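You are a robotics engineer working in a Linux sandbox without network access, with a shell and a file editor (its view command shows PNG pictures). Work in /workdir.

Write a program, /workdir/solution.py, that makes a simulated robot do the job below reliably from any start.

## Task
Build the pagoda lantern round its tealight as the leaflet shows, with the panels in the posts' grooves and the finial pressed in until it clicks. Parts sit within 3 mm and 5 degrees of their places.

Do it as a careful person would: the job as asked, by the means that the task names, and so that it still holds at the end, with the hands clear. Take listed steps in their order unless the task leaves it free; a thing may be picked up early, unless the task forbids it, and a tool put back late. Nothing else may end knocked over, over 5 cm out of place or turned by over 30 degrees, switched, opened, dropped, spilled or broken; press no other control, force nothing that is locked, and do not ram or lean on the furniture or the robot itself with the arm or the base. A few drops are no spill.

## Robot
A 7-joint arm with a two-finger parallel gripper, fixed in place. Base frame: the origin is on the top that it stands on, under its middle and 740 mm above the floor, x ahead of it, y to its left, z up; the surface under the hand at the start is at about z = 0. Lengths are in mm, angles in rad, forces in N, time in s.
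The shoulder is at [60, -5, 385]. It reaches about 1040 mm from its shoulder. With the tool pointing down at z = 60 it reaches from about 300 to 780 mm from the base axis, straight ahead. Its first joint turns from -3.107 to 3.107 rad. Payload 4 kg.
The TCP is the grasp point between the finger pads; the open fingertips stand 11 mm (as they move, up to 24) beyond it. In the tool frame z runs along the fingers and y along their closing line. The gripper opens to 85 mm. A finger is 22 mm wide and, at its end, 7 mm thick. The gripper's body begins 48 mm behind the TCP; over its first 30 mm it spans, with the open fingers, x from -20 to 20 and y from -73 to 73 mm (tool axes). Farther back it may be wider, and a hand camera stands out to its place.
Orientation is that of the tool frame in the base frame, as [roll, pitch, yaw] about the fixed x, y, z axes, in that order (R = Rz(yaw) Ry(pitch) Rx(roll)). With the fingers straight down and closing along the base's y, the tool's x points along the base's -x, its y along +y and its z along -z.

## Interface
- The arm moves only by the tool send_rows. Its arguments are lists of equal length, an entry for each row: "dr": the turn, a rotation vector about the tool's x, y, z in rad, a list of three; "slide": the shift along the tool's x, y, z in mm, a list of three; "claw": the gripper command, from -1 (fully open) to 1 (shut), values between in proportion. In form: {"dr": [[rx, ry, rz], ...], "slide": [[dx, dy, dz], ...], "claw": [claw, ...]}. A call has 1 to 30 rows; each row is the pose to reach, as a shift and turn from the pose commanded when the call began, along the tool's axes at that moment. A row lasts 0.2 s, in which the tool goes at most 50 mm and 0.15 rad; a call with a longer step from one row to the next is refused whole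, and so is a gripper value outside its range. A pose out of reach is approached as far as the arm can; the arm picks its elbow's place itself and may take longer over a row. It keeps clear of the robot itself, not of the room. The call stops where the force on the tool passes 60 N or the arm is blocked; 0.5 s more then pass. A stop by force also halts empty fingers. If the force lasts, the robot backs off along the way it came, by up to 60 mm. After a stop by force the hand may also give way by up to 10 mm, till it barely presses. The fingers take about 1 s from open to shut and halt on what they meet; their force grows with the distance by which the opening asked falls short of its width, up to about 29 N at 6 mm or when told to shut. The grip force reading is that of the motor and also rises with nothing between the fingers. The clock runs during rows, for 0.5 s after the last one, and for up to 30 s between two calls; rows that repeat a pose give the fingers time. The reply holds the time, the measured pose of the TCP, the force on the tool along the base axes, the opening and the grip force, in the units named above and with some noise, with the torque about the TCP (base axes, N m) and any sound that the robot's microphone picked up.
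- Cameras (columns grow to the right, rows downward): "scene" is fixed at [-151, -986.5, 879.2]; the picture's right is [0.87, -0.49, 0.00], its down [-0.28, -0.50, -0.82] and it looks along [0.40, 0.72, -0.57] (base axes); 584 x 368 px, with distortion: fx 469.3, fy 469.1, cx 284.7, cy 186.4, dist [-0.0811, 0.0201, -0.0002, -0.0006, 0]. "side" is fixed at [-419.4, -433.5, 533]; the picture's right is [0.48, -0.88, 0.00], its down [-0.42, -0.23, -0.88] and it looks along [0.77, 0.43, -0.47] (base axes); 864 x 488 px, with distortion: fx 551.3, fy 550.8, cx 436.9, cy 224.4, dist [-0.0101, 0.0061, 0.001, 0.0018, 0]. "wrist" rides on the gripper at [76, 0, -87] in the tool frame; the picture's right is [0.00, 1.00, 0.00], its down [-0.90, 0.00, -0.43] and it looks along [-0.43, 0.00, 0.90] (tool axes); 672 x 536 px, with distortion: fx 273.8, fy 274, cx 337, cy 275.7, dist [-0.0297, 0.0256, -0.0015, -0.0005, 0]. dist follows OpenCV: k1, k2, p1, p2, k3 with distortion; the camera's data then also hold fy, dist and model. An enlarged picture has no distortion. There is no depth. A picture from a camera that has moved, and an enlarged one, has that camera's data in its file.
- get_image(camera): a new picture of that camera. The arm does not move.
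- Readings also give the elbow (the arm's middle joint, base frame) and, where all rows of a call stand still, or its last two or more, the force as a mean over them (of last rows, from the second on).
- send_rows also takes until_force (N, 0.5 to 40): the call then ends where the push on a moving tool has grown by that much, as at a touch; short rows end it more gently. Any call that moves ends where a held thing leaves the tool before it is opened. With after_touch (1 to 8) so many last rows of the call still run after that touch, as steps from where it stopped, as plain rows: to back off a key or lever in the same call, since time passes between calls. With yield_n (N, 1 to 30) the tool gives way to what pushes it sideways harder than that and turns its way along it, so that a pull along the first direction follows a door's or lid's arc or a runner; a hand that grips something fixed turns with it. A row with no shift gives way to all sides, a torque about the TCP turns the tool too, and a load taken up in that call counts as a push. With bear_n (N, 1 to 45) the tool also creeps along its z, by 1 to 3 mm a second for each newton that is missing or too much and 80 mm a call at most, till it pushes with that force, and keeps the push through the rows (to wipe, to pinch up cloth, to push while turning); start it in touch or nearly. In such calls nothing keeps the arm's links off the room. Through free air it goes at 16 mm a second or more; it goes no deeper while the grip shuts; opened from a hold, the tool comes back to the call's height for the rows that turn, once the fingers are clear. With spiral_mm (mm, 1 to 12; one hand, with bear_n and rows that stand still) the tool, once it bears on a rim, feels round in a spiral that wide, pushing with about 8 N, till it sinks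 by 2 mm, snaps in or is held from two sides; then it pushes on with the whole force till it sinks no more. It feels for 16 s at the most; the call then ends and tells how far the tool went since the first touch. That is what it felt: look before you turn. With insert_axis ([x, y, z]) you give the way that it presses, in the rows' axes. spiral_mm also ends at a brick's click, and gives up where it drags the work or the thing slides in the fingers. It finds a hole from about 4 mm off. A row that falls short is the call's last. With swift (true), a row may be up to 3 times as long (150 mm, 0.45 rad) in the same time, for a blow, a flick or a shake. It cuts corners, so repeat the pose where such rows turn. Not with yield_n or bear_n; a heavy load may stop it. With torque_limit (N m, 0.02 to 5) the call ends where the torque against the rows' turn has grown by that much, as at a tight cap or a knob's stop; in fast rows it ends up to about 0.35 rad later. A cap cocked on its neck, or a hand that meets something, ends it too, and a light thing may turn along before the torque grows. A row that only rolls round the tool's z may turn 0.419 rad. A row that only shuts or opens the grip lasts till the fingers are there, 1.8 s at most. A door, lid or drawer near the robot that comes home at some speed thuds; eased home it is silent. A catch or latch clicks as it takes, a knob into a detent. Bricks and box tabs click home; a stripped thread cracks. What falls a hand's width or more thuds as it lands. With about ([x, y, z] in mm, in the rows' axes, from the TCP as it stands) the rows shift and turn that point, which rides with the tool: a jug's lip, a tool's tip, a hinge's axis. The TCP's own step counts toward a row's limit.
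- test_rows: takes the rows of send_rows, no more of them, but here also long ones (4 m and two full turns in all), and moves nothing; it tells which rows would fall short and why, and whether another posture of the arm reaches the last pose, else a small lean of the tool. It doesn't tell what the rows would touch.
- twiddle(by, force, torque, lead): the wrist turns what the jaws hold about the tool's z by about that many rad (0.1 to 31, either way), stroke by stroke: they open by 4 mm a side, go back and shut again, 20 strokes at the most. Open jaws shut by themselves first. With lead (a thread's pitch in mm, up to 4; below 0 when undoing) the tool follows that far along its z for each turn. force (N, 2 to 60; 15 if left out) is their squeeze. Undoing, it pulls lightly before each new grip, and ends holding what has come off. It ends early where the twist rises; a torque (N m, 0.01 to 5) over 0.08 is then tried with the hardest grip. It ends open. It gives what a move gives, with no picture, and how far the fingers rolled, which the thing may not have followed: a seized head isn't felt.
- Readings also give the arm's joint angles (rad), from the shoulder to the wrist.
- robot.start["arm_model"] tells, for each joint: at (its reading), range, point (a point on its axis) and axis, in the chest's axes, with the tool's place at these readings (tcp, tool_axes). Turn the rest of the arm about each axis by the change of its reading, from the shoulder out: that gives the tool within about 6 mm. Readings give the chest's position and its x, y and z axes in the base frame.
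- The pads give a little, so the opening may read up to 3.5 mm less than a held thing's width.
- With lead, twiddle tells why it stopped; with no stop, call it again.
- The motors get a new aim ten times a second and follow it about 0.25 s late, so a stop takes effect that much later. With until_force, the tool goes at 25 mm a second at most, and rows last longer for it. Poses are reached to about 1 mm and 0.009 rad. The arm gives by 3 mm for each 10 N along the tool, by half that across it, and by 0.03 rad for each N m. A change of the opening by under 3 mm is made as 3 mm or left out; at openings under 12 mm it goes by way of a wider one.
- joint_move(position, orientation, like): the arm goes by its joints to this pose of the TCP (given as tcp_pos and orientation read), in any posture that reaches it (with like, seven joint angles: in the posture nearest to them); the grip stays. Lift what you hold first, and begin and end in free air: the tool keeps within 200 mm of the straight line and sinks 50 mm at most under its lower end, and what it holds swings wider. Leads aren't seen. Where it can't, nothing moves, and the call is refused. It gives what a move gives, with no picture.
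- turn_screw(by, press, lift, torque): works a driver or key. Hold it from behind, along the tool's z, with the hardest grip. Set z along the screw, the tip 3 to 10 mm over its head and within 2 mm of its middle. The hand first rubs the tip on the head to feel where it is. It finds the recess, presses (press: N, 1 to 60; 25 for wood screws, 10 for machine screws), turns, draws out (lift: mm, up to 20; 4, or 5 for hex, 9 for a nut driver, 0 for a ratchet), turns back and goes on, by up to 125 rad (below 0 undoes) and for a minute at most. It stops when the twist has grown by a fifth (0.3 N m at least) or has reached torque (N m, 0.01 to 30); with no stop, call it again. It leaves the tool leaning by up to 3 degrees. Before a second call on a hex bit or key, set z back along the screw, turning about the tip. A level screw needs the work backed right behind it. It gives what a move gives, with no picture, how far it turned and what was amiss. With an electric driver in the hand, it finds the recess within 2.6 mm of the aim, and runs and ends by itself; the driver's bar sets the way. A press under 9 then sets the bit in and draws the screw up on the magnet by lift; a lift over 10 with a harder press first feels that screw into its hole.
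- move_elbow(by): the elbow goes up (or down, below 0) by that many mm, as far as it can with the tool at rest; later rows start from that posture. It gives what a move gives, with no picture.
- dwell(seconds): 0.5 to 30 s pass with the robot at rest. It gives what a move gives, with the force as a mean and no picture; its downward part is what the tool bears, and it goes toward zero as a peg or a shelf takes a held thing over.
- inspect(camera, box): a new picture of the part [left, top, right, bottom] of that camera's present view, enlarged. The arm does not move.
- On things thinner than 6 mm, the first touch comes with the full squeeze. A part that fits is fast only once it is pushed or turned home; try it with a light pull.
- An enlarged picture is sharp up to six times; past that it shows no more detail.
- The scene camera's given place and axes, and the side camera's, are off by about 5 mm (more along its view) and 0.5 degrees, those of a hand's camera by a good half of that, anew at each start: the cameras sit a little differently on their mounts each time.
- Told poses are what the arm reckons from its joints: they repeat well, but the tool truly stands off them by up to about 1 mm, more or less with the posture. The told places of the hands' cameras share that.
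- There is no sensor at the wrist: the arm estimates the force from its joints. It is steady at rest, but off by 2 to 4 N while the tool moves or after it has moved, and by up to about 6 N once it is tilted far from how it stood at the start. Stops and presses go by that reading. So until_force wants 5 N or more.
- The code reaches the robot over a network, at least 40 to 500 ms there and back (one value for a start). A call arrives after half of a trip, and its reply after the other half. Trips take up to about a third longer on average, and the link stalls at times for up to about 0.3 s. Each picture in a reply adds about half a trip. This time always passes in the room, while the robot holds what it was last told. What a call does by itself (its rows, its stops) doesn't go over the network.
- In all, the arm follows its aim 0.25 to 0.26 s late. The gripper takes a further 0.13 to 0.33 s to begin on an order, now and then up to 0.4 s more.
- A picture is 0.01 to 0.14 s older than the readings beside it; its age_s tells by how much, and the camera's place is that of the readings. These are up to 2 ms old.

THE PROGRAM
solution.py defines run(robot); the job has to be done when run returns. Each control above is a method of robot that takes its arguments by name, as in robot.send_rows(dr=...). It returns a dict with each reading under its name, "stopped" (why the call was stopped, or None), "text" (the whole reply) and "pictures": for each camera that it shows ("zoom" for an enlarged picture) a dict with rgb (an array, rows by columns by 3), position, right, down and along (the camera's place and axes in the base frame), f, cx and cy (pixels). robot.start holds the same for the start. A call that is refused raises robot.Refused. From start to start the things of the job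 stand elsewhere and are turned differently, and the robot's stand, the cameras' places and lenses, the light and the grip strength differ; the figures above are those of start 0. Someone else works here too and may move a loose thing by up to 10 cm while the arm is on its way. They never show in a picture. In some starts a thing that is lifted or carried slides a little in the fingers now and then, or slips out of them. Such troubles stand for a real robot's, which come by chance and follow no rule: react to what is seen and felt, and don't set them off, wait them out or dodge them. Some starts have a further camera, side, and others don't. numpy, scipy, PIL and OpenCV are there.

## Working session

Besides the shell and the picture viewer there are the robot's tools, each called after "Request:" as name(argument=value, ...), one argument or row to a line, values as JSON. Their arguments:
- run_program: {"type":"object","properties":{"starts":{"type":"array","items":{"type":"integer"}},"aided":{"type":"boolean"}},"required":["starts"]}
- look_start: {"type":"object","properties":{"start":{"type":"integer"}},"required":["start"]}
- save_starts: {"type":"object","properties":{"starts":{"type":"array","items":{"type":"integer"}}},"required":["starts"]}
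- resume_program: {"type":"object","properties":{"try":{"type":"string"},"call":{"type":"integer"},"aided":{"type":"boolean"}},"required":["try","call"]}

Start 0 reads:
clock: 0.0
tcp_pos: [575.5, -200.3, 258.6]
orientation: [3.14, 0.0, -3.14]
wrist_force: [0.0, 0.0, 0.0]
ft_torque: [0.0, 0.0, 0.0]
finger_gap: 85.1
grasp_force: 0.0
joint angles: [0.01, 0.778, 0.728, 1.346, -0.524, 1.213, -2.386]
elbow: [357.8, -3.9, 682.0]
chest position: [-0.1, -0.1, 384.8]
chest axes: [[1.0, 0.0, 0.0], [0.0, 1.0, 0.0], [0.0, 0.0, 1.0]]
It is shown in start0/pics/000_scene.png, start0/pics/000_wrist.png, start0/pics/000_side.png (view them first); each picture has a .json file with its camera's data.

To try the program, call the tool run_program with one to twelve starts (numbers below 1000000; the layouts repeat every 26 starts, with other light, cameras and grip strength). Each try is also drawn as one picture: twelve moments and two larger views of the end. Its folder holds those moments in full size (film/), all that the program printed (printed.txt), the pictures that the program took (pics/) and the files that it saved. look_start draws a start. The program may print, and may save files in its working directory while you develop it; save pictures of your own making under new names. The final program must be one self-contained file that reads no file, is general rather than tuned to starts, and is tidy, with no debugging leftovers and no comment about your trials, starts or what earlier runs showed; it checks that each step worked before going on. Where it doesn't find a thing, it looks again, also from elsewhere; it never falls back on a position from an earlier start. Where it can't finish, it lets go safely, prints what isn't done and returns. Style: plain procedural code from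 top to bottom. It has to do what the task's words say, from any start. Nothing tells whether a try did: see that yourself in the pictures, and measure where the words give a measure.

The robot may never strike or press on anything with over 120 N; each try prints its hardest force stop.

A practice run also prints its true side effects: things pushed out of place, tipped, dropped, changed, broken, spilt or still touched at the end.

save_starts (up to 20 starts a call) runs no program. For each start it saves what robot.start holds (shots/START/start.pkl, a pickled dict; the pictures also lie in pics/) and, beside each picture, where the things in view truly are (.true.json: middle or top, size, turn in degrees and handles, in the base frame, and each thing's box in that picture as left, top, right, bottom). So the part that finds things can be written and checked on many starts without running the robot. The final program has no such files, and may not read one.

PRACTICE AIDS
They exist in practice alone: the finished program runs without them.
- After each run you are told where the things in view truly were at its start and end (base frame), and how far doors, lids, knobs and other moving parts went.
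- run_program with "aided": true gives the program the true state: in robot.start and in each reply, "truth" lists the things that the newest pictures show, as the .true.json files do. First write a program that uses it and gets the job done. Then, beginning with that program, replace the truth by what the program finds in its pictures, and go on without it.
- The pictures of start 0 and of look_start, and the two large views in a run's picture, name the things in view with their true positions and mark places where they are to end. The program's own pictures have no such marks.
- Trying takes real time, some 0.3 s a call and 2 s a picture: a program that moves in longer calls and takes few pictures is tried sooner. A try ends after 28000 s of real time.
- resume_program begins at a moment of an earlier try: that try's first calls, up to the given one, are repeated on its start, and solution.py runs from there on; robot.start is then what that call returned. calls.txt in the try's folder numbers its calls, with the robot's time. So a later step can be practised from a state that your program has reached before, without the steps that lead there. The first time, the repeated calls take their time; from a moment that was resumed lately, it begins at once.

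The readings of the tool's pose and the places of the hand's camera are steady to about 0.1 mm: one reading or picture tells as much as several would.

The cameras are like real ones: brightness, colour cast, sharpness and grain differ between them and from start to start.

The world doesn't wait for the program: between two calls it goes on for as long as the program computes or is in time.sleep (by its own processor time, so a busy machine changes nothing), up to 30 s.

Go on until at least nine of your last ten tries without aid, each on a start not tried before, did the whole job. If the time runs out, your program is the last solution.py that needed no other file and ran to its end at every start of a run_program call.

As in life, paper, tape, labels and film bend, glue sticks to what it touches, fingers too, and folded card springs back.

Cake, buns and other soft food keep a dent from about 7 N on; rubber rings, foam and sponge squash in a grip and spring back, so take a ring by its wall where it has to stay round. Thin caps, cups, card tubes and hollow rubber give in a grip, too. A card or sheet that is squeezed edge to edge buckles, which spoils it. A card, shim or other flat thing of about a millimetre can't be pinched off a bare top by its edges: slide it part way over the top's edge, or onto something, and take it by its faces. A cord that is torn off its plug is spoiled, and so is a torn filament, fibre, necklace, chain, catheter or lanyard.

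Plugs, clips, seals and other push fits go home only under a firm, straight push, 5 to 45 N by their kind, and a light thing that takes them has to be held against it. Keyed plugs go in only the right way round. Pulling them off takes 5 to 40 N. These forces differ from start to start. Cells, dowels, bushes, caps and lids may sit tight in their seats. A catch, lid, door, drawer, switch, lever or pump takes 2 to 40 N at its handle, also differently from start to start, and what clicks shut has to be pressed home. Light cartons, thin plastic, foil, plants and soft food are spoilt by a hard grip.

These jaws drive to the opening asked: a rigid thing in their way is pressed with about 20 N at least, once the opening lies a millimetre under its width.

```bash
cd /workdir; ls -laR . | head -50; cat start0/pics/*.json; nproc; free -g; python3 -c "import numpy, scipy, cv2, PIL; print(numpy.__version__, scipy.__version__, cv2.__version__, PIL.__version__)"; python3 --version; pip list 2>/dev/null
```

```text
.:
total 16
drwxr-xr-x  4 agent agent 4096 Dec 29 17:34 .
drwxr-xr-x 22 root  root  4096 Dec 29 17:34 ..
drwxr-xr-x  2 agent agent 4096 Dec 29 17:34 pics
drwxr-xr-x  3 agent agent 4096 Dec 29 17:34 start0

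./pics:
total 8
drwxr-xr-x 2 agent agent 4096 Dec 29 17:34 .
drwxr-xr-x 4 agent agent 4096 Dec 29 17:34 ..

./start0:
total 12
drwxr-xr-x 3 agent agent 4096 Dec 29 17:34 .
drwxr-xr-x 4 agent agent 4096 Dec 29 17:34 ..
drwxr-xr-x 2 agent agent 4096 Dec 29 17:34 pics

./start0/pics:
total 1276
drwxr-xr-x 2 agent agent   4096 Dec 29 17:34 .
drwxr-xr-x 3 agent agent   4096 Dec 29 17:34 ..
-rw-r--r-- 1 agent agent    277 Jan  1  1970 000_scene.json
-rw-r--r-- 1 agent agent 307490 Jan  1  1970 000_scene.png
-rw-r--r-- 1 agent agent    274 Jan  1  1970 000_side.json
-rw-r--r-- 1 agent agent 500459 Jan  1  1970 000_side.png
-rw-r--r-- 1 agent agent    274 Jan  1  1970 000_wrist.json
-rw-r--r-- 1 agent agent 467242 Jan  1  1970 000_wrist.png
{"position": [-151.0, -986.5, 879.2], "right": [0.8732, -0.4873, 0.0], "down": [-0.2777, -0.4976, -0.8218], "along": [0.4005, 0.7176, -0.5698], "f": 469.3, "cx": 284.7, "cy": 186.4, "fy": 469.1, "dist": [-0.0811, 0.0201, -0.0002, -0.0006, 0], "model": "radial", "age_s": 0.082}{"position": [-419.4, -433.5, 533.0], "right": [0.4832, -0.8755, 0.0], "down": [-0.4156, -0.2293, -0.8802], "along": [0.7706, 0.4253, -0.4747], "f": 551.3, "cx": 436.9, "cy": 224.4, "fy": 550.8, "dist": [-0.0101, 0.0061, 0.001, 0.0018, 0], "model": "radial", "age_s": 0.085}{"position": [499.9, -200.2, 346.0], "right": [-0.0004, 1.0, 0.0013], "down": [0.9029, -0.0001, 0.4299], "along": [0.4299, 0.0014, -0.9029], "f": 273.8, "cx": 337.0, "cy": 275.7, "fy": 274.0, "dist": [-0.0297, 0.0256, -0.0015, -0.0005, 0], "model": "radial", "age_s": 0.101}2
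               total        used        free      shared  buff/cache   available
Mem:               3           0           3           0           0           3
Swap:              0           0           0
2.3.5 1.16.1 4.12.0 12.3.0
Python 3.13.15
```

View /workdir/start0/pics/000_scene.png

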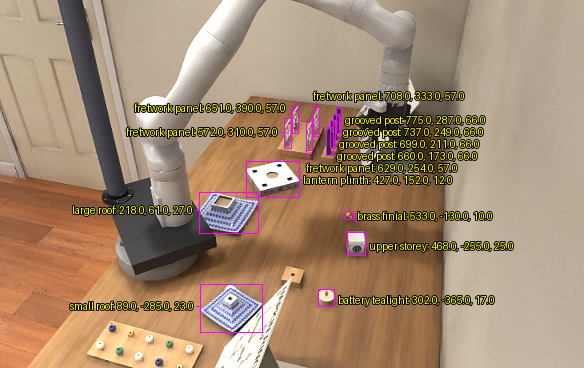

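View /workdir/start0/pics/000_wrist.png

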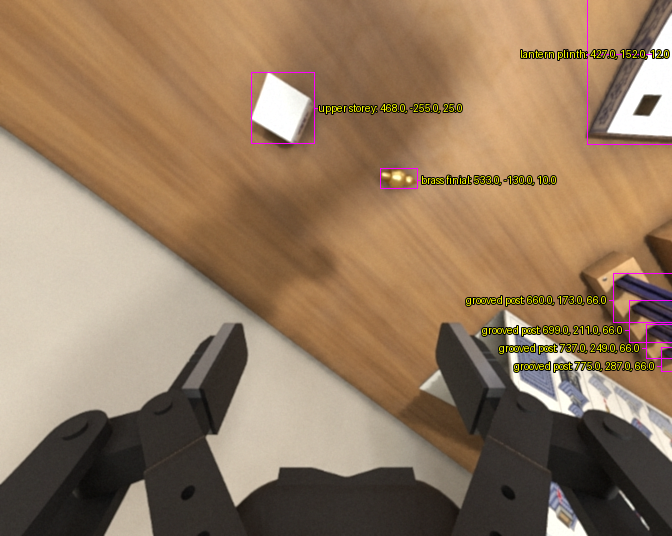

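View /workdir/start0/pics/000_side.png

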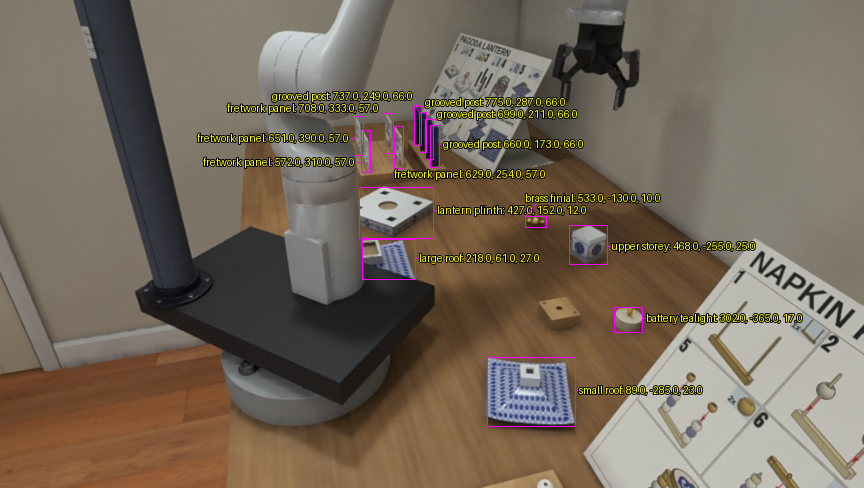

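Request:
save_starts(
  starts=[0,1,2,3,4,5,6,7,8,9,10,11,12],
)

```text
shots/0: start.pkl, pics/000_scene.true.json, pics/000_wrist.true.json, pics/000_side.true.json
shots/1: start.pkl, pics/000_scene.true.json, pics/000_wrist.true.json, pics/000_side.true.json
shots/2: start.pkl, pics/000_scene.true.json, pics/000_wrist.true.json, pics/000_side.true.json
shots/3: start.pkl, pics/000_scene.true.json, pics/000_wrist.true.json, pics/000_side.true.json
shots/4: start.pkl, pics/000_scene.true.json, pics/000_wrist.true.json, pics/000_side.true.json
shots/5: start.pkl, pics/000_scene.true.json, pics/000_wrist.true.json, pics/000_side.true.json
shots/6: start.pkl, pics/000_scene.true.json, pics/000_wrist.true.json, pics/000_side.true.json
shots/7: start.pkl, pics/000_scene.true.json, pics/000_wrist.true.json, pics/000_side.true.json
shots/8: start.pkl, pics/000_scene.true.json, pics/000_wrist.true.json, pics/000_side.true.json
shots/9: start.pkl, pics/000_scene.true.json, pics/000_wrist.true.json, pics/000_side.true.json
shots/10: start.pkl, pics/000_scene.true.json, pics/000_wrist.true.json, pics/000_side.true.json
shots/11: start.pkl, pics/000_scene.true.json, pics/000_wrist.true.json, pics/000_side.true.json
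shots/12: start.pkl, pics/000_scene.true.json, pics/000_wrist.true.json, pics/000_side.true.json
```

Request:
save_starts(
  starts=[13,14,15,16,17,18,19,20,21,22,23,24,25],
)

```text
shots/13: start.pkl, pics/000_scene.true.json, pics/000_wrist.true.json, pics/000_side.true.json
shots/14: start.pkl, pics/000_scene.true.json, pics/000_wrist.true.json, pics/000_side.true.json
shots/15: start.pkl, pics/000_scene.true.json, pics/000_wrist.true.json, pics/000_side.true.json
shots/16: start.pkl, pics/000_scene.true.json, pics/000_wrist.true.json, pics/000_side.true.json
shots/17: start.pkl, pics/000_scene.true.json, pics/000_wrist.true.json, pics/000_side.true.json
shots/18: start.pkl, pics/000_scene.true.json, pics/000_wrist.true.json, pics/000_side.true.json
shots/19: start.pkl, pics/000_scene.true.json, pics/000_wrist.true.json, pics/000_side.true.json
shots/20: start.pkl, pics/000_scene.true.json, pics/000_wrist.true.json, pics/000_side.true.json
shots/21: start.pkl, pics/000_scene.true.json, pics/000_wrist.true.json, pics/000_side.true.json
shots/22: start.pkl, pics/000_scene.true.json, pics/000_wrist.true.json, pics/000_side.true.json
shots/23: start.pkl, pics/000_scene.true.json, pics/000_wrist.true.json, pics/000_side.true.json
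shots/24: start.pkl, pics/000_scene.true.json, pics/000_wrist.true.json, pics/000_side.true.json
shots/25: start.pkl, pics/000_scene.true.json, pics/000_wrist.true.json, pics/000_side.true.json
```

```bash
cd /workdir; ls shots/0 shots/0/pics; cat shots/0/pics/000_scene.true.json; echo; python3 -c "
import pickle
s=pickle.load(open('shots/0/start.pkl','rb'))
for k,v in s.items():
    if k=='pictures':
        for c,p in v.items(): print(c,{a:(b if a!='rgb' else b.shape) for a,b in p.items()})
    else: print(k,':',v)
"
```

```text
shots/0:
pics
start.pkl

shots/0/pics:
000_scene.json
000_scene.png
000_scene.true.json
000_side.json
000_side.png
000_side.true.json
000_wrist.json
000_wrist.png
000_wrist.true.json
{"time_s": 0.0, "things": [{"name": "lantern plinth", "centre": [427.0, 152.0, 12.0], "size": [136.0, 136.0, 24.0], "yaw": -95.0, "tilt": 0, "foot_top_z": [0.0, 24.0], "box": [246, 161, 299, 197]}, {"name": "battery tealight", "centre": [302.0, -365.0, 17.0], "size": [38.0, 38.0, 33.0], "yaw": -46.0, "tilt": 0, "foot_top_z": [0.0, 33.0], "box": [318, 289, 334, 306]}, {"name": "grooved post", "centre": [775.0, 287.0, 66.0], "size": [16.0, 16.0, 116.0], "yaw": -135.0, "tilt": 0, "foot_top_z": [8.0, 124.0], "box": [336, 107, 341, 133]}, {"name": "fretwork panel", "centre": [651.0, 390.0, 57.0], "size": [79.0, 3.0, 98.0], "yaw": -135.0, "tilt": 0, "foot_top_z": [8.0, 106.0], "box": [292, 105, 298, 133]}, {"name": "grooved post", "centre": [737.0, 249.0, 66.0], "size": [16.0, 16.0, 116.0], "yaw": -135.0, "tilt": 0, "foot_top_z": [8.0, 124.0], "box": [333, 114, 339, 140]}, {"name": "fretwork panel", "centre": [572.0, 310.0, 57.0], "size": [79.0, 3.0, 98.0], "yaw": -135.0, "tilt": 0, "foot_top_z": [8.0, 106.0], "box": [284, 118, 291, 148]}, {"name": "grooved post", "centre":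 [699.0, 211.0, 66.0], "size": [16.0, 16.0, 116.0], "yaw": -135.0, "tilt": 0, "foot_top_z": [8.0, 124.0], "box": [330, 120, 335, 148]}, {"name": "fretwork panel", "centre": [708.0, 333.0, 57.0], "size": [79.0, 3.0, 98.0], "yaw": -135.0, "tilt": 0, "foot_top_z": [8.0, 106.0], "box": [313, 107, 319, 136]}, {"name": "grooved post", "centre": [660.0, 173.0, 66.0], "size": [16.0, 16.0, 116.0], "yaw": -135.0, "tilt": 0, "foot_top_z": [8.0, 124.0], "box": [326, 127, 333, 155]}, {"name": "fretwork panel", "centre": [629.0, 254.0, 57.0], "size": [79.0, 3.0, 98.0], "yaw": -135.0, "tilt": 0, "foot_top_z": [8.0, 106.0], "box": [306, 121, 312, 150]}, {"name": "large roof", "centre": [218.0, 61.0, 27.0], "size": [156.0, 156.0, 54.0], "yaw": -138.0, "tilt": 0, "foot_top_z": [0.0, 54.0], "box": [199, 192, 258, 233]}, {"name": "upper storey", "centre": [468.0, -255.0, 25.0], "size": [42.0, 42.0, 50.0], "yaw": 151.0, "tilt": 0, "foot_top_z": [0.0, 50.0], "box": [347, 232, 365, 255]}, {"name": "small roof", "centre": [89.0, -285.0, 23.0], "size": [104.0, 104.0, 45.0], "yaw": -66.0, "tilt": 0, "foot_top_z": [0.0, 45.0], "box": [200, 284, 262, 332]}, {"name": "brass finial", "centre": [533.0, -130.0, 10.0], "size": [22.0, 22.0, 48.0], "yaw": 32.0, "tilt": 105, "foot_top_z": [-9.0, 29.0], "box": [345, 211, 353, 219]}]}
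stopped : None
text : clock: 0.0
tcp_pos: [575.5, -200.3, 258.6]
orientation: [3.14, 0.0, -3.14]
wrist_force: [0.0, 0.0, 0.0]
ft_torque: [0.0, 0.0, 0.0]
finger_gap: 85.1
grasp_force: 0.0
joint angles: [0.01, 0.778, 0.728, 1.346, -0.524, 1.213, -2.386]
elbow: [357.8, -3.9, 682.0]
chest position: [-0.1, -0.1, 384.8]
chest axes: [[1.0, 0.0, 0.0], [0.0, 1.0, 0.0], [0.0, 0.0, 1.0]]
clock : 0.0
tcp_pos : [575.5, -200.3, 258.6]
orientation : [3.14, 0.0, -3.14]
wrist_force : [0.0, 0.0, 0.0]
ft_torque : [0.0, 0.0, 0.0]
finger_gap : 85.1
grasp_force : 0.0
joint angles : [0.01, 0.778, 0.728, 1.346, -0.524, 1.213, -2.386]
elbow : [357.8, -3.9, 682.0]
chest position : [-0.1, -0.1, 384.8]
chest axes : [[1.0, 0.0, 0.0], [0.0, 1.0, 0.0], [0.0, 0.0, 1.0]]
scene {'position': array([-151. , -986.5,  879.2]), 'right': array([ 0.8732, -0.4873,  0.    ]), 'down': array([-0.2777, -0.4976, -0.8218]), 'along': array([ 0.4005,  0.7176, -0.5698]), 'f': 469.3, 'cx': 284.7, 'cy': 186.4, 'fy': 469.1, 'dist': array([-0.0811,  0.0201, -0.0002, -0.0006,  0.    ]), 'model': 'radial', 'age_s': 0.082, 'rgb': (368, 584, 3)}
wrist {'position': array([ 499.9, -200.2,  346. ]), 'right': array([-4.0e-04,  1.0e+00,  1.3e-03]), 'down': array([ 9.029e-01, -1.000e-04,  4.299e-01]), 'along': array([ 0.4299,  0.0014, -0.9029]), 'f': 273.8, 'cx': 337.0, 'cy': 275.7, 'fy': 274.0, 'dist': array([-0.0297,  0.0256, -0.0015, -0.0005,  0.    ]), 'model': 'radial', 'age_s': 0.101, 'rgb': (536, 672, 3)}
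side {'position': array([-419.4, -433.5,  533. ]), 'right': array([ 0.4832, -0.8755,  0.    ]), 'down': array([-0.4156, -0.2293, -0.8802]), 'along': array([ 0.7706,  0.4253, -0.4747]), 'f': 551.3, 'cx': 436.9, 'cy': 224.4, 'fy': 550.8, 'dist': array([-0.0101,  0.0061,  0.001 ,  0.0018,  0.    ]), 'model': 'radial', 'age_s': 0.085, 'rgb': (488, 864, 3)}
arm_model : {'at': [0.01065, 0.77772, 0.72833, 1.34635, -0.52273, 1.21231, -2.38499], 'range': [[-3.05433, 3.05433], [-2.19911, 2.19911], [-3.05433, 3.05433], [0.03491, 2.53073], [-3.05433, 3.05433], [-2.04204, 2.04204], [-3.05433, 3.05433]], 'point': [[60.0, 0.0, -128.3], [60.1, -5.4, 0.0], [207.7, -10.2, 149.9], [358.3, -3.8, 296.9], [503.3, -132.8, 220.5], [575.6, -200.6, 183.3], [575.7, -200.3, 15.8]], 'axis': [[0.0, 0.0, 1.0], [-0.0107, 0.9999, 0.0], [-0.7016, -0.0075, -0.7125], [0.4663, 0.7513, -0.4671], [-0.6815, 0.6417, 0.3519], [0.6856, 0.7279, 0.0003], [0.0005, -0.0009, 1.0]], 'slides': [False, False, False, False, False, False, False], 'tcp': [575.6, -200.2, -126.2], 'tool_axes': [[-1.0, -0.0011, 0.0005], [-0.0011, 1.0, 0.0009], [-0.0005, 0.0009, -1.0]]}
```

```bash
cd /workdir; mkdir -p dev out; python3 -c "
import pickle, json, glob, numpy as np
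from PIL import Image, ImageDraw
for i in range(26):
    s=pickle.load(open(f'shots/{i}/start.pkl','rb'))
    th={}
    print('==',i,s['tcp_pos'],s['orientation'],{c:(p['rgb'].shape[:2],p['f'],list(p['position'])) for c,p in s['pictures'].items()}.__repr__().replace('np.float64',''))
    for f in sorted(glob.glob(f'shots/{i}/pics/*.true.json')):
        for t in json.load(open(f))['things']:
            th[(t['name'],tuple(t['centre']))]=t
    for k,t in sorted(th.items()):
        print('   ',t['name'],t['centre'],t['size'],t['yaw'],t['tilt'], round(np.hypot(*t['centre'][:2])))
" > out/all.txt; head -150 out/all.txt
```

```text
== 0 [575.5, -200.3, 258.6] [3.14, 0.0, -3.14] {'scene': ((368, 584), 469.3, [(-151.0), (-986.5), (879.2)]), 'wrist': ((536, 672), 273.8, [(499.9), (-200.2), (346.0)]), 'side': ((488, 864), 551.3, [(-419.4), (-433.5), (533.0)])}
    battery tealight [302.0, -365.0, 17.0] [38.0, 38.0, 33.0] -46.0 0 474
    brass finial [533.0, -130.0, 10.0] [22.0, 22.0, 48.0] 32.0 105 549
    fretwork panel [572.0, 310.0, 57.0] [79.0, 3.0, 98.0] -135.0 0 651
    fretwork panel [629.0, 254.0, 57.0] [79.0, 3.0, 98.0] -135.0 0 678
    fretwork panel [651.0, 390.0, 57.0] [79.0, 3.0, 98.0] -135.0 0 759
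    fretwork panel [708.0, 333.0, 57.0] [79.0, 3.0, 98.0] -135.0 0 782
    grooved post [660.0, 173.0, 66.0] [16.0, 16.0, 116.0] -135.0 0 682
    grooved post [699.0, 211.0, 66.0] [16.0, 16.0, 116.0] -135.0 0 730
    grooved post [737.0, 249.0, 66.0] [16.0, 16.0, 116.0] -135.0 0 778
    grooved post [775.0, 287.0, 66.0] [16.0, 16.0, 116.0] -135.0 0 826
    lantern plinth [427.0, 152.0, 12.0] [136.0, 136.0, 24.0] -95.0 0 453
    large roof [218.0, 61.0, 27.0] [156.0, 156.0, 54.0] -138.0 0 226
    small roof [89.0, -285.0, 23.0] [104.0, 104.0, 45.0] -66.0 0 299
    upper storey [468.0, -255.0, 25.0] [42.0, 42.0, 50.0] 151.0 0 533
== 1 [-51.3, 472.2, 349.8] [-3.14, 0.0, 3.14] {'scene': ((368, 584), 469.3, [(-564.7), (698.5), (1269.4)]), 'wrist': ((536, 672), 273.8, [(-127.9), (471.9), (436.9)]), 'side': ((488, 864), 581.4, [(527.0), (-771.0), (517.1)])}
    battery tealight [311.0, -95.0, 17.0] [38.0, 38.0, 33.0] 92.0 0 325
    brass finial [251.0, 25.0, 10.0] [22.0, 22.0, 48.0] -128.0 105 252
    fretwork panel [135.0, 424.0, 57.0] [79.0, 3.0, 98.0] -90.0 0 445
    fretwork panel [135.0, 536.0, 57.0] [79.0, 3.0, 98.0] -90.0 0 553
    fretwork panel [215.0, 424.0, 57.0] [79.0, 3.0, 98.0] -90.0 0 475
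    fretwork panel [215.0, 536.0, 57.0] [79.0, 3.0, 98.0] -90.0 0 578
    grooved post [295.0, 389.0, 66.0] [16.0, 16.0, 116.0] -90.0 0 488
    grooved post [295.0, 443.0, 66.0] [16.0, 16.0, 116.0] -90.0 0 532
    grooved post [295.0, 497.0, 66.0] [16.0, 16.0, 116.0] -90.0 0 578
    grooved post [295.0, 551.0, 66.0] [16.0, 16.0, 116.0] -90.0 0 625
    lantern plinth [183.0, 224.0, 12.0] [136.0, 136.0, 24.0] -3.0 0 289
    large roof [345.0, -306.0, 27.0] [156.0, 156.0, 54.0] -178.0 0 461
    small roof [73.0, -261.0, 23.0] [104.0, 104.0, 45.0] -121.0 0 271
    upper storey [241.0, -97.0, 25.0] [42.0, 42.0, 50.0] -57.0 0 260
== 2 [522.7, 123.8, 264.8] [3.141, 0.0, 3.141] {'scene': ((368, 584), 383.6, [(397.5), (706.5), (1008.2)]), 'wrist': ((536, 672), 273.8, [(447.1), (124.0), (352.2)]), 'side': ((488, 864), 663.2, [(-660.0), (-49.7), (523.4)])}
    battery tealight [165.0, -152.0, 17.0] [38.0, 38.0, 33.0] 157.0 0 224
    brass finial [178.0, -368.0, 10.0] [22.0, 22.0, 48.0] 174.0 105 409
    fretwork panel [501.0, 310.0, 57.0] [79.0, 3.0, 98.0] -135.0 0 589
    fretwork panel [558.0, 254.0, 57.0] [79.0, 3.0, 98.0] -135.0 0 613
    fretwork panel [581.0, 390.0, 57.0] [79.0, 3.0, 98.0] -135.0 0 700
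    fretwork panel [637.0, 333.0, 57.0] [79.0, 3.0, 98.0] -135.0 0 719
    grooved post [590.0, 173.0, 66.0] [16.0, 16.0, 116.0] -135.0 0 615
    grooved post [628.0, 211.0, 66.0] [16.0, 16.0, 116.0] -135.0 0 662
    grooved post [666.0, 249.0, 66.0] [16.0, 16.0, 116.0] -135.0 0 711
    grooved post [704.0, 287.0, 66.0] [16.0, 16.0, 116.0] -135.0 0 760
    lantern plinth [348.0, 153.0, 12.0] [136.0, 136.0, 24.0] -79.0 0 380
    large roof [426.0, -51.0, 27.0] [156.0, 156.0, 54.0] 50.0 0 429
    leaflet [784.0, 152.0, 133.0] [420.0, 193.0, 265.0] -144.0 0 799
    small roof [4.0, -290.0, 23.0] [104.0, 104.0, 45.0] -13.0 0 290
    upper storey [208.0, -428.0, 25.0] [42.0, 42.0, 50.0] -38.0 0 476
== 3 [512.4, 0.7, 318.3] [-3.142, 0.002, 3.142] {'scene': ((368, 584), 360.2, [(499.6), (601.1), (960.1)]), 'wrist': ((536, 672), 273.8, [(435.6), (0.5), (405.5)]), 'side': ((488, 864), 544.9, [(-123.9), (-834.5), (555.1)])}
    battery tealight [133.0, -457.0, 17.0] [38.0, 38.0, 33.0] -46.0 0 476
    brass finial [206.0, -277.0, 10.0] [22.0, 22.0, 48.0] 39.0 105 345
    fretwork panel [501.0, 240.0, 57.0] [79.0, 3.0, 98.0] -135.0 0 556
    fretwork panel [558.0, 183.0, 57.0] [79.0, 3.0, 98.0] -135.0 0 587
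    fretwork panel [581.0, 319.0, 57.0] [79.0, 3.0, 98.0] -135.0 0 663
    fretwork panel [637.0, 262.0, 57.0] [79.0, 3.0, 98.0] -135.0 0 689
    grooved post [590.0, 102.0, 66.0] [16.0, 16.0, 116.0] -135.0 0 599
    grooved post [628.0, 140.0, 66.0] [16.0, 16.0, 116.0] -135.0 0 643
    grooved post [666.0, 178.0, 66.0] [16.0, 16.0, 116.0] -135.0 0 689
    grooved post [704.0, 216.0, 66.0] [16.0, 16.0, 116.0] -135.0 0 736
    lantern plinth [428.0, 20.0, 12.0] [136.0, 136.0, 24.0] 180.0 0 428
    large roof [152.0, -187.0, 27.0] [156.0, 156.0, 54.0] -131.0 0 241
    leaflet [760.0, -32.0, 133.0] [420.0, 193.0, 265.0] -139.0 0 761
    small roof [37.0, -332.0, 23.0] [104.0, 104.0, 45.0] -38.0 0 334
    upper storey [361.0, -139.0, 25.0] [42.0, 42.0, 50.0] -124.0 0 387
== 4 [470.5, 231.7, 303.6] [-3.142, 0.0, -3.142] {'scene': ((368, 584), 374.6, [(-79.6), (792.2), (946.4)]), 'wrist': ((536, 672), 273.8, [(394.2), (231.5), (390.8)]), 'side': ((488, 864), 653.6, [(3.7), (-745.5), (344.7)])}
    battery tealight [521.0, 95.0, 17.0] [38.0, 38.0, 33.0] -8.0 0 530
    brass finial [410.0, -165.0, 10.0] [22.0, 22.0, 48.0] -43.0 105 442
    fretwork panel [185.0, 524.0, 57.0] [79.0, 3.0, 98.0] -90.0 0 556
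    fretwork panel [185.0, 636.0, 57.0] [79.0, 3.0, 98.0] -90.0 0 662
    fretwork panel [265.0, 524.0, 57.0] [79.0, 3.0, 98.0] -90.0 0 587
    fretwork panel [265.0, 636.0, 57.0] [79.0, 3.0, 98.0] -90.0 0 689
    grooved post [345.0, 489.0, 66.0] [16.0, 16.0, 116.0] -90.0 0 598
    grooved post [345.0, 543.0, 66.0] [16.0, 16.0, 116.0] -90.0 0 643
    grooved post [345.0, 597.0, 66.0] [16.0, 16.0, 116.0] -90.0 0 690
    grooved post [345.0, 651.0, 66.0] [16.0, 16.0, 116.0] -90.0 0 737
    lantern plinth [327.0, 166.0, 12.0] [136.0, 136.0, 24.0] -65.0 0 367
    large roof [223.0, -38.0, 27.0] [156.0, 156.0, 54.0] -97.0 0 226
    leaflet [486.0, 591.0, 133.0] [420.0, 193.0, 265.0] -89.0 0 765
    small roof [172.0, -236.0, 23.0] [104.0, 104.0, 45.0] -105.0 0 292
    upper storey [378.0, -273.0, 25.0] [42.0, 42.0, 50.0] 156.0 0 466
== 5 [526.5, 231.4, 299.4] [-3.142, 0.0, -3.141] {'scene': ((368, 584), 303.5, [(-52.8), (592.8), (921.7)]), 'wrist': ((536, 672), 273.8, [(450.9), (231.4), (386.7)]), 'side': ((488, 864), 690.5, [(328.1), (985.4), (423.0)])}
    battery tealight [180.0, 53.0, 17.0] [38.0, 38.0, 33.0] -168.0 0 188
    brass finial [280.0, 102.0, 10.0] [22.0, 22.0, 48.0] 128.0 105 298
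    fretwork panel [537.0, -204.0, 57.0] [79.0, 3.0, 98.0] 135.0 0 574
    fretwork panel [593.0, -148.0, 57.0] [79.0, 3.0, 98.0] 135.0 0 611
    fretwork panel [616.0, -284.0, 57.0] [79.0, 3.0, 98.0] 135.0 0 678
    fretwork panel [672.0, -227.0, 57.0] [79.0, 3.0, 98.0] 135.0 0 709
    grooved post [455.0, -236.0, 66.0] [16.0, 16.0, 116.0] 135.0 0 513
    grooved post [494.0, -274.0, 66.0] [16.0, 16.0, 116.0] 135.0 0 565
    grooved post [532.0, -313.0, 66.0] [16.0, 16.0, 116.0] 135.0 0 617
    grooved post [570.0, -351.0, 66.0] [16.0, 16.0, 116.0] 135.0 0 669
    lantern plinth [396.0, 25.0, 12.0] [136.0, 136.0, 24.0] 116.0 0 397
    large roof [231.0, 231.0, 27.0] [156.0, 156.0, 54.0] 127.0 0 327
    small roof [23.0, 331.0, 23.0] [104.0, 104.0, 45.0] -25.0 0 332
== 6 [526.9, 245.1, 274.8] [-3.141, 0.0, 3.141] {'scene': ((368, 584), 365.7, [(9.6), (-852.7), (691.4)]), 'wrist': ((536, 672), 273.8, [(449.9), (245.2), (361.9)]), 'side': ((488, 864), 504.8, [(-487.1), (-418.9), (691.4)])}
    battery tealight [394.0, -322.0, 17.0] [38.0, 38.0, 33.0] -29.0 0 509
    brass finial [243.0, -337.0, 10.0] [22.0, 22.0, 48.0] 7.0 105 415
    fretwork panel [501.0, 240.0, 57.0] [79.0, 3.0, 98.0] -135.0 0 556
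    fretwork panel [558.0, 183.0, 57.0] [79.0, 3.0, 98.0] -135.0 0 587
    fretwork panel [581.0, 319.0, 57.0] [79.0, 3.0, 98.0] -135.0 0 663
    fretwork panel [637.0, 262.0, 57.0] [79.0, 3.0, 98.0] -135.0 0 689
    grooved post [590.0, 102.0, 66.0] [16.0, 16.0, 116.0] -135.0 0 599
    grooved post [628.0, 140.0, 66.0] [16.0, 16.0, 116.0] -135.0 0 643
    grooved post [666.0, 178.0, 66.0] [16.0, 16.0, 116.0] -135.0 0 689
    grooved post [704.0, 216.0, 66.0] [16.0, 16.0, 116.0] -135.0 0 736
    lantern plinth [348.0, 103.0, 12.0] [136.0, 136.0, 24.0] 5.0 0 363
    large roof [125.0, -218.0, 27.0] [156.0, 156.0, 54.0] -127.0 0 251
    leaflet [783.0, -75.0, 133.0] [420.0, 193.0, 265.0] -129.0 0 787
    small roof [29.0, -402.0, 23.0] [104.0, 104.0, 45.0] 55.0 0 403
    upper storey [251.0, -50.0, 25.0] [42.0, 42.0, 50.0] -121.0 0 256
== 7 [509.8, 154.4, 264.7] [-3.142, 0.002, 3.14] {'scene': ((368, 584), 378.7, [(-107.6), (613.2), (920.9)]), 'wrist': ((536, 672), 273.8, [(433.7), (155.1), (352.1)]), 'side': ((488, 864), 690.5, [(552.8), (-1225.1), (704.4)])}
    battery tealight [537.0, -82.0, 17.0] [38.0, 38.0, 33.0] 12.0 0 543
    brass finial [432.0, -93.0, 10.0] [22.0, 22.0, 48.0] 16.0 105 442
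    fretwork panel [185.0, 324.0, 57.0] [79.0, 3.0, 98.0] -90.0 0 373
    fretwork panel [185.0, 436.0, 57.0] [79.0, 3.0, 98.0] -90.0 0 474
    fretwork panel [265.0, 324.0, 57.0] [79.0, 3.0, 98.0] -90.0 0 419
    fretwork panel [265.0, 436.0, 57.0] [79.0, 3.0, 98.0] -90.0 0 510
    grooved post [345.0, 289.0, 66.0] [16.0, 16.0, 116.0] -90.0 0 450
    grooved post [345.0, 343.0, 66.0] [16.0, 16.0, 116.0] -90.0 0 486
    grooved post [345.0, 397.0, 66.0] [16.0, 16.0, 116.0] -90.0 0 526
    grooved post [345.0, 451.0, 66.0] [16.0, 16.0, 116.0] -90.0 0 568
    lantern plinth [320.0, 136.0, 12.0] [136.0, 136.0, 24.0] -164.0 0 348
    large roof [138.0, -227.0, 27.0] [156.0, 156.0, 54.0] -53.0 0 266
    leaflet [551.0, 366.0, 133.0] [420.0, 193.0, 265.0] -92.0 0 661
    small roof [414.0, -445.0, 23.0] [104.0, 104.0, 45.0] -105.0 0 608
    upper storey [329.0, -170.0, 25.0] [42.0, 42.0, 50.0] 64.0 0 370
== 8 [367.8, 400.0, 336.2] [-3.141, 0.0, 3.142] {'scene': ((368, 584), 363.7, [(790.3), (315.0), (951.9)]), 'wrist': ((536, 672), 273.8, [(290.4), (400.1), (423.4)]), 'side': ((488, 864), 565.6, [(-398.8), (-562.5), (472.9)])}
    battery tealight [300.0, -233.0, 17.0] [38.0, 38.0, 33.0] -52.0 0 380
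    brass finial [250.0, 50.0, 10.0] [22.0, 22.0, 48.0] -123.0 105 255
    fretwork panel [501.0, 310.0, 57.0] [79.0, 3.0, 98.0] -135.0 0 589
    fretwork panel [558.0, 254.0, 57.0] [79.0, 3.0, 98.0] -135.0 0 613
    fretwork panel [581.0, 390.0, 57.0] [79.0, 3.0, 98.0] -135.0 0 700
    fretwork panel [637.0, 333.0, 57.0] [79.0, 3.0, 98.0] -135.0 0 719
    grooved post [590.0, 173.0, 66.0] [16.0, 16.0, 116.0] -135.0 0 615
    grooved post [628.0, 211.0, 66.0] [16.0, 16.0, 116.0] -135.0 0 662
    grooved post [666.0, 249.0, 66.0] [16.0, 16.0, 116.0] -135.0 0 711
    grooved post [704.0, 287.0, 66.0] [16.0, 16.0, 116.0] -135.0 0 760
    lantern plinth [448.0, 142.0, 12.0] [136.0, 136.0, 24.0] 130.0 0 470
    large roof [337.0, -58.0, 27.0] [156.0, 156.0, 54.0] -49.0 0 342
    small roof [49.0, -315.0, 23.0] [104.0, 104.0, 45.0] -110.0 0 319
    upper storey [184.0, -133.0, 25.0] [42.0, 42.0, 50.0] 60.0 0 227
== 9 [475.4, 264.0, 330.5] [-3.141, 0.0, 3.142] {'scene': ((368, 584), 332.7, [(-232.1), (-475.8), (844.2)]), 'wrist': ((536, 672), 273.8, [(398.3), (263.6), (417.7)]), 'side': ((488, 864), 690.5, [(-996.8), (132.6), (1326.6)])}
    battery tealight [301.0, -401.0, 17.0] [38.0, 38.0, 33.0] 24.0 0 501
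    brass finial [350.0, -238.0, 10.0] [22.0, 22.0, 48.0] -20.0 105 423
    fretwork panel [501.0, 240.0, 57.0] [79.0, 3.0, 98.0] -135.0 0 556
    fretwork panel [558.0, 183.0, 57.0] [79.0, 3.0, 98.0] -135.0 0 587
    fretwork panel [581.0, 319.0, 57.0] [79.0, 3.0, 98.0] -135.0 0 663
    fretwork panel [637.0, 262.0, 57.0] [79.0, 3.0, 98.0] -135.0 0 689
    grooved post [590.0, 102.0, 66.0] [16.0, 16.0, 116.0] -135.0 0 599
    grooved post [628.0, 140.0, 66.0] [16.0, 16.0, 116.0] -135.0 0 643
    grooved post [666.0, 178.0, 66.0] [16.0, 16.0, 116.0] -135.0 0 689
    grooved post [704.0, 216.0, 66.0] [16.0, 16.0, 116.0] -135.0 0 736
```

```bash
cd /workdir; python3 -c "
import pickle, numpy as np
from PIL import Image, ImageDraw
for g in range(0,26,9):
    W=Image.new('RGB',(1920,1260))
    for j,i in enumerate(range(g,min(g+9,26))):
        s=pickle.load(open(f'shots/{i}/start.pkl','rb'))
        im=Image.fromarray(s['pictures']['scene']['rgb']); im.thumbnail((640,420)); ImageDraw.Draw(im).text((5,5),str(i),fill=(255,255,0))
        W.paste(im,((j%3)*640,(j//3)*420))
    W.save(f'out/scene_{g}.png')
"
```

```text
(no output)
```

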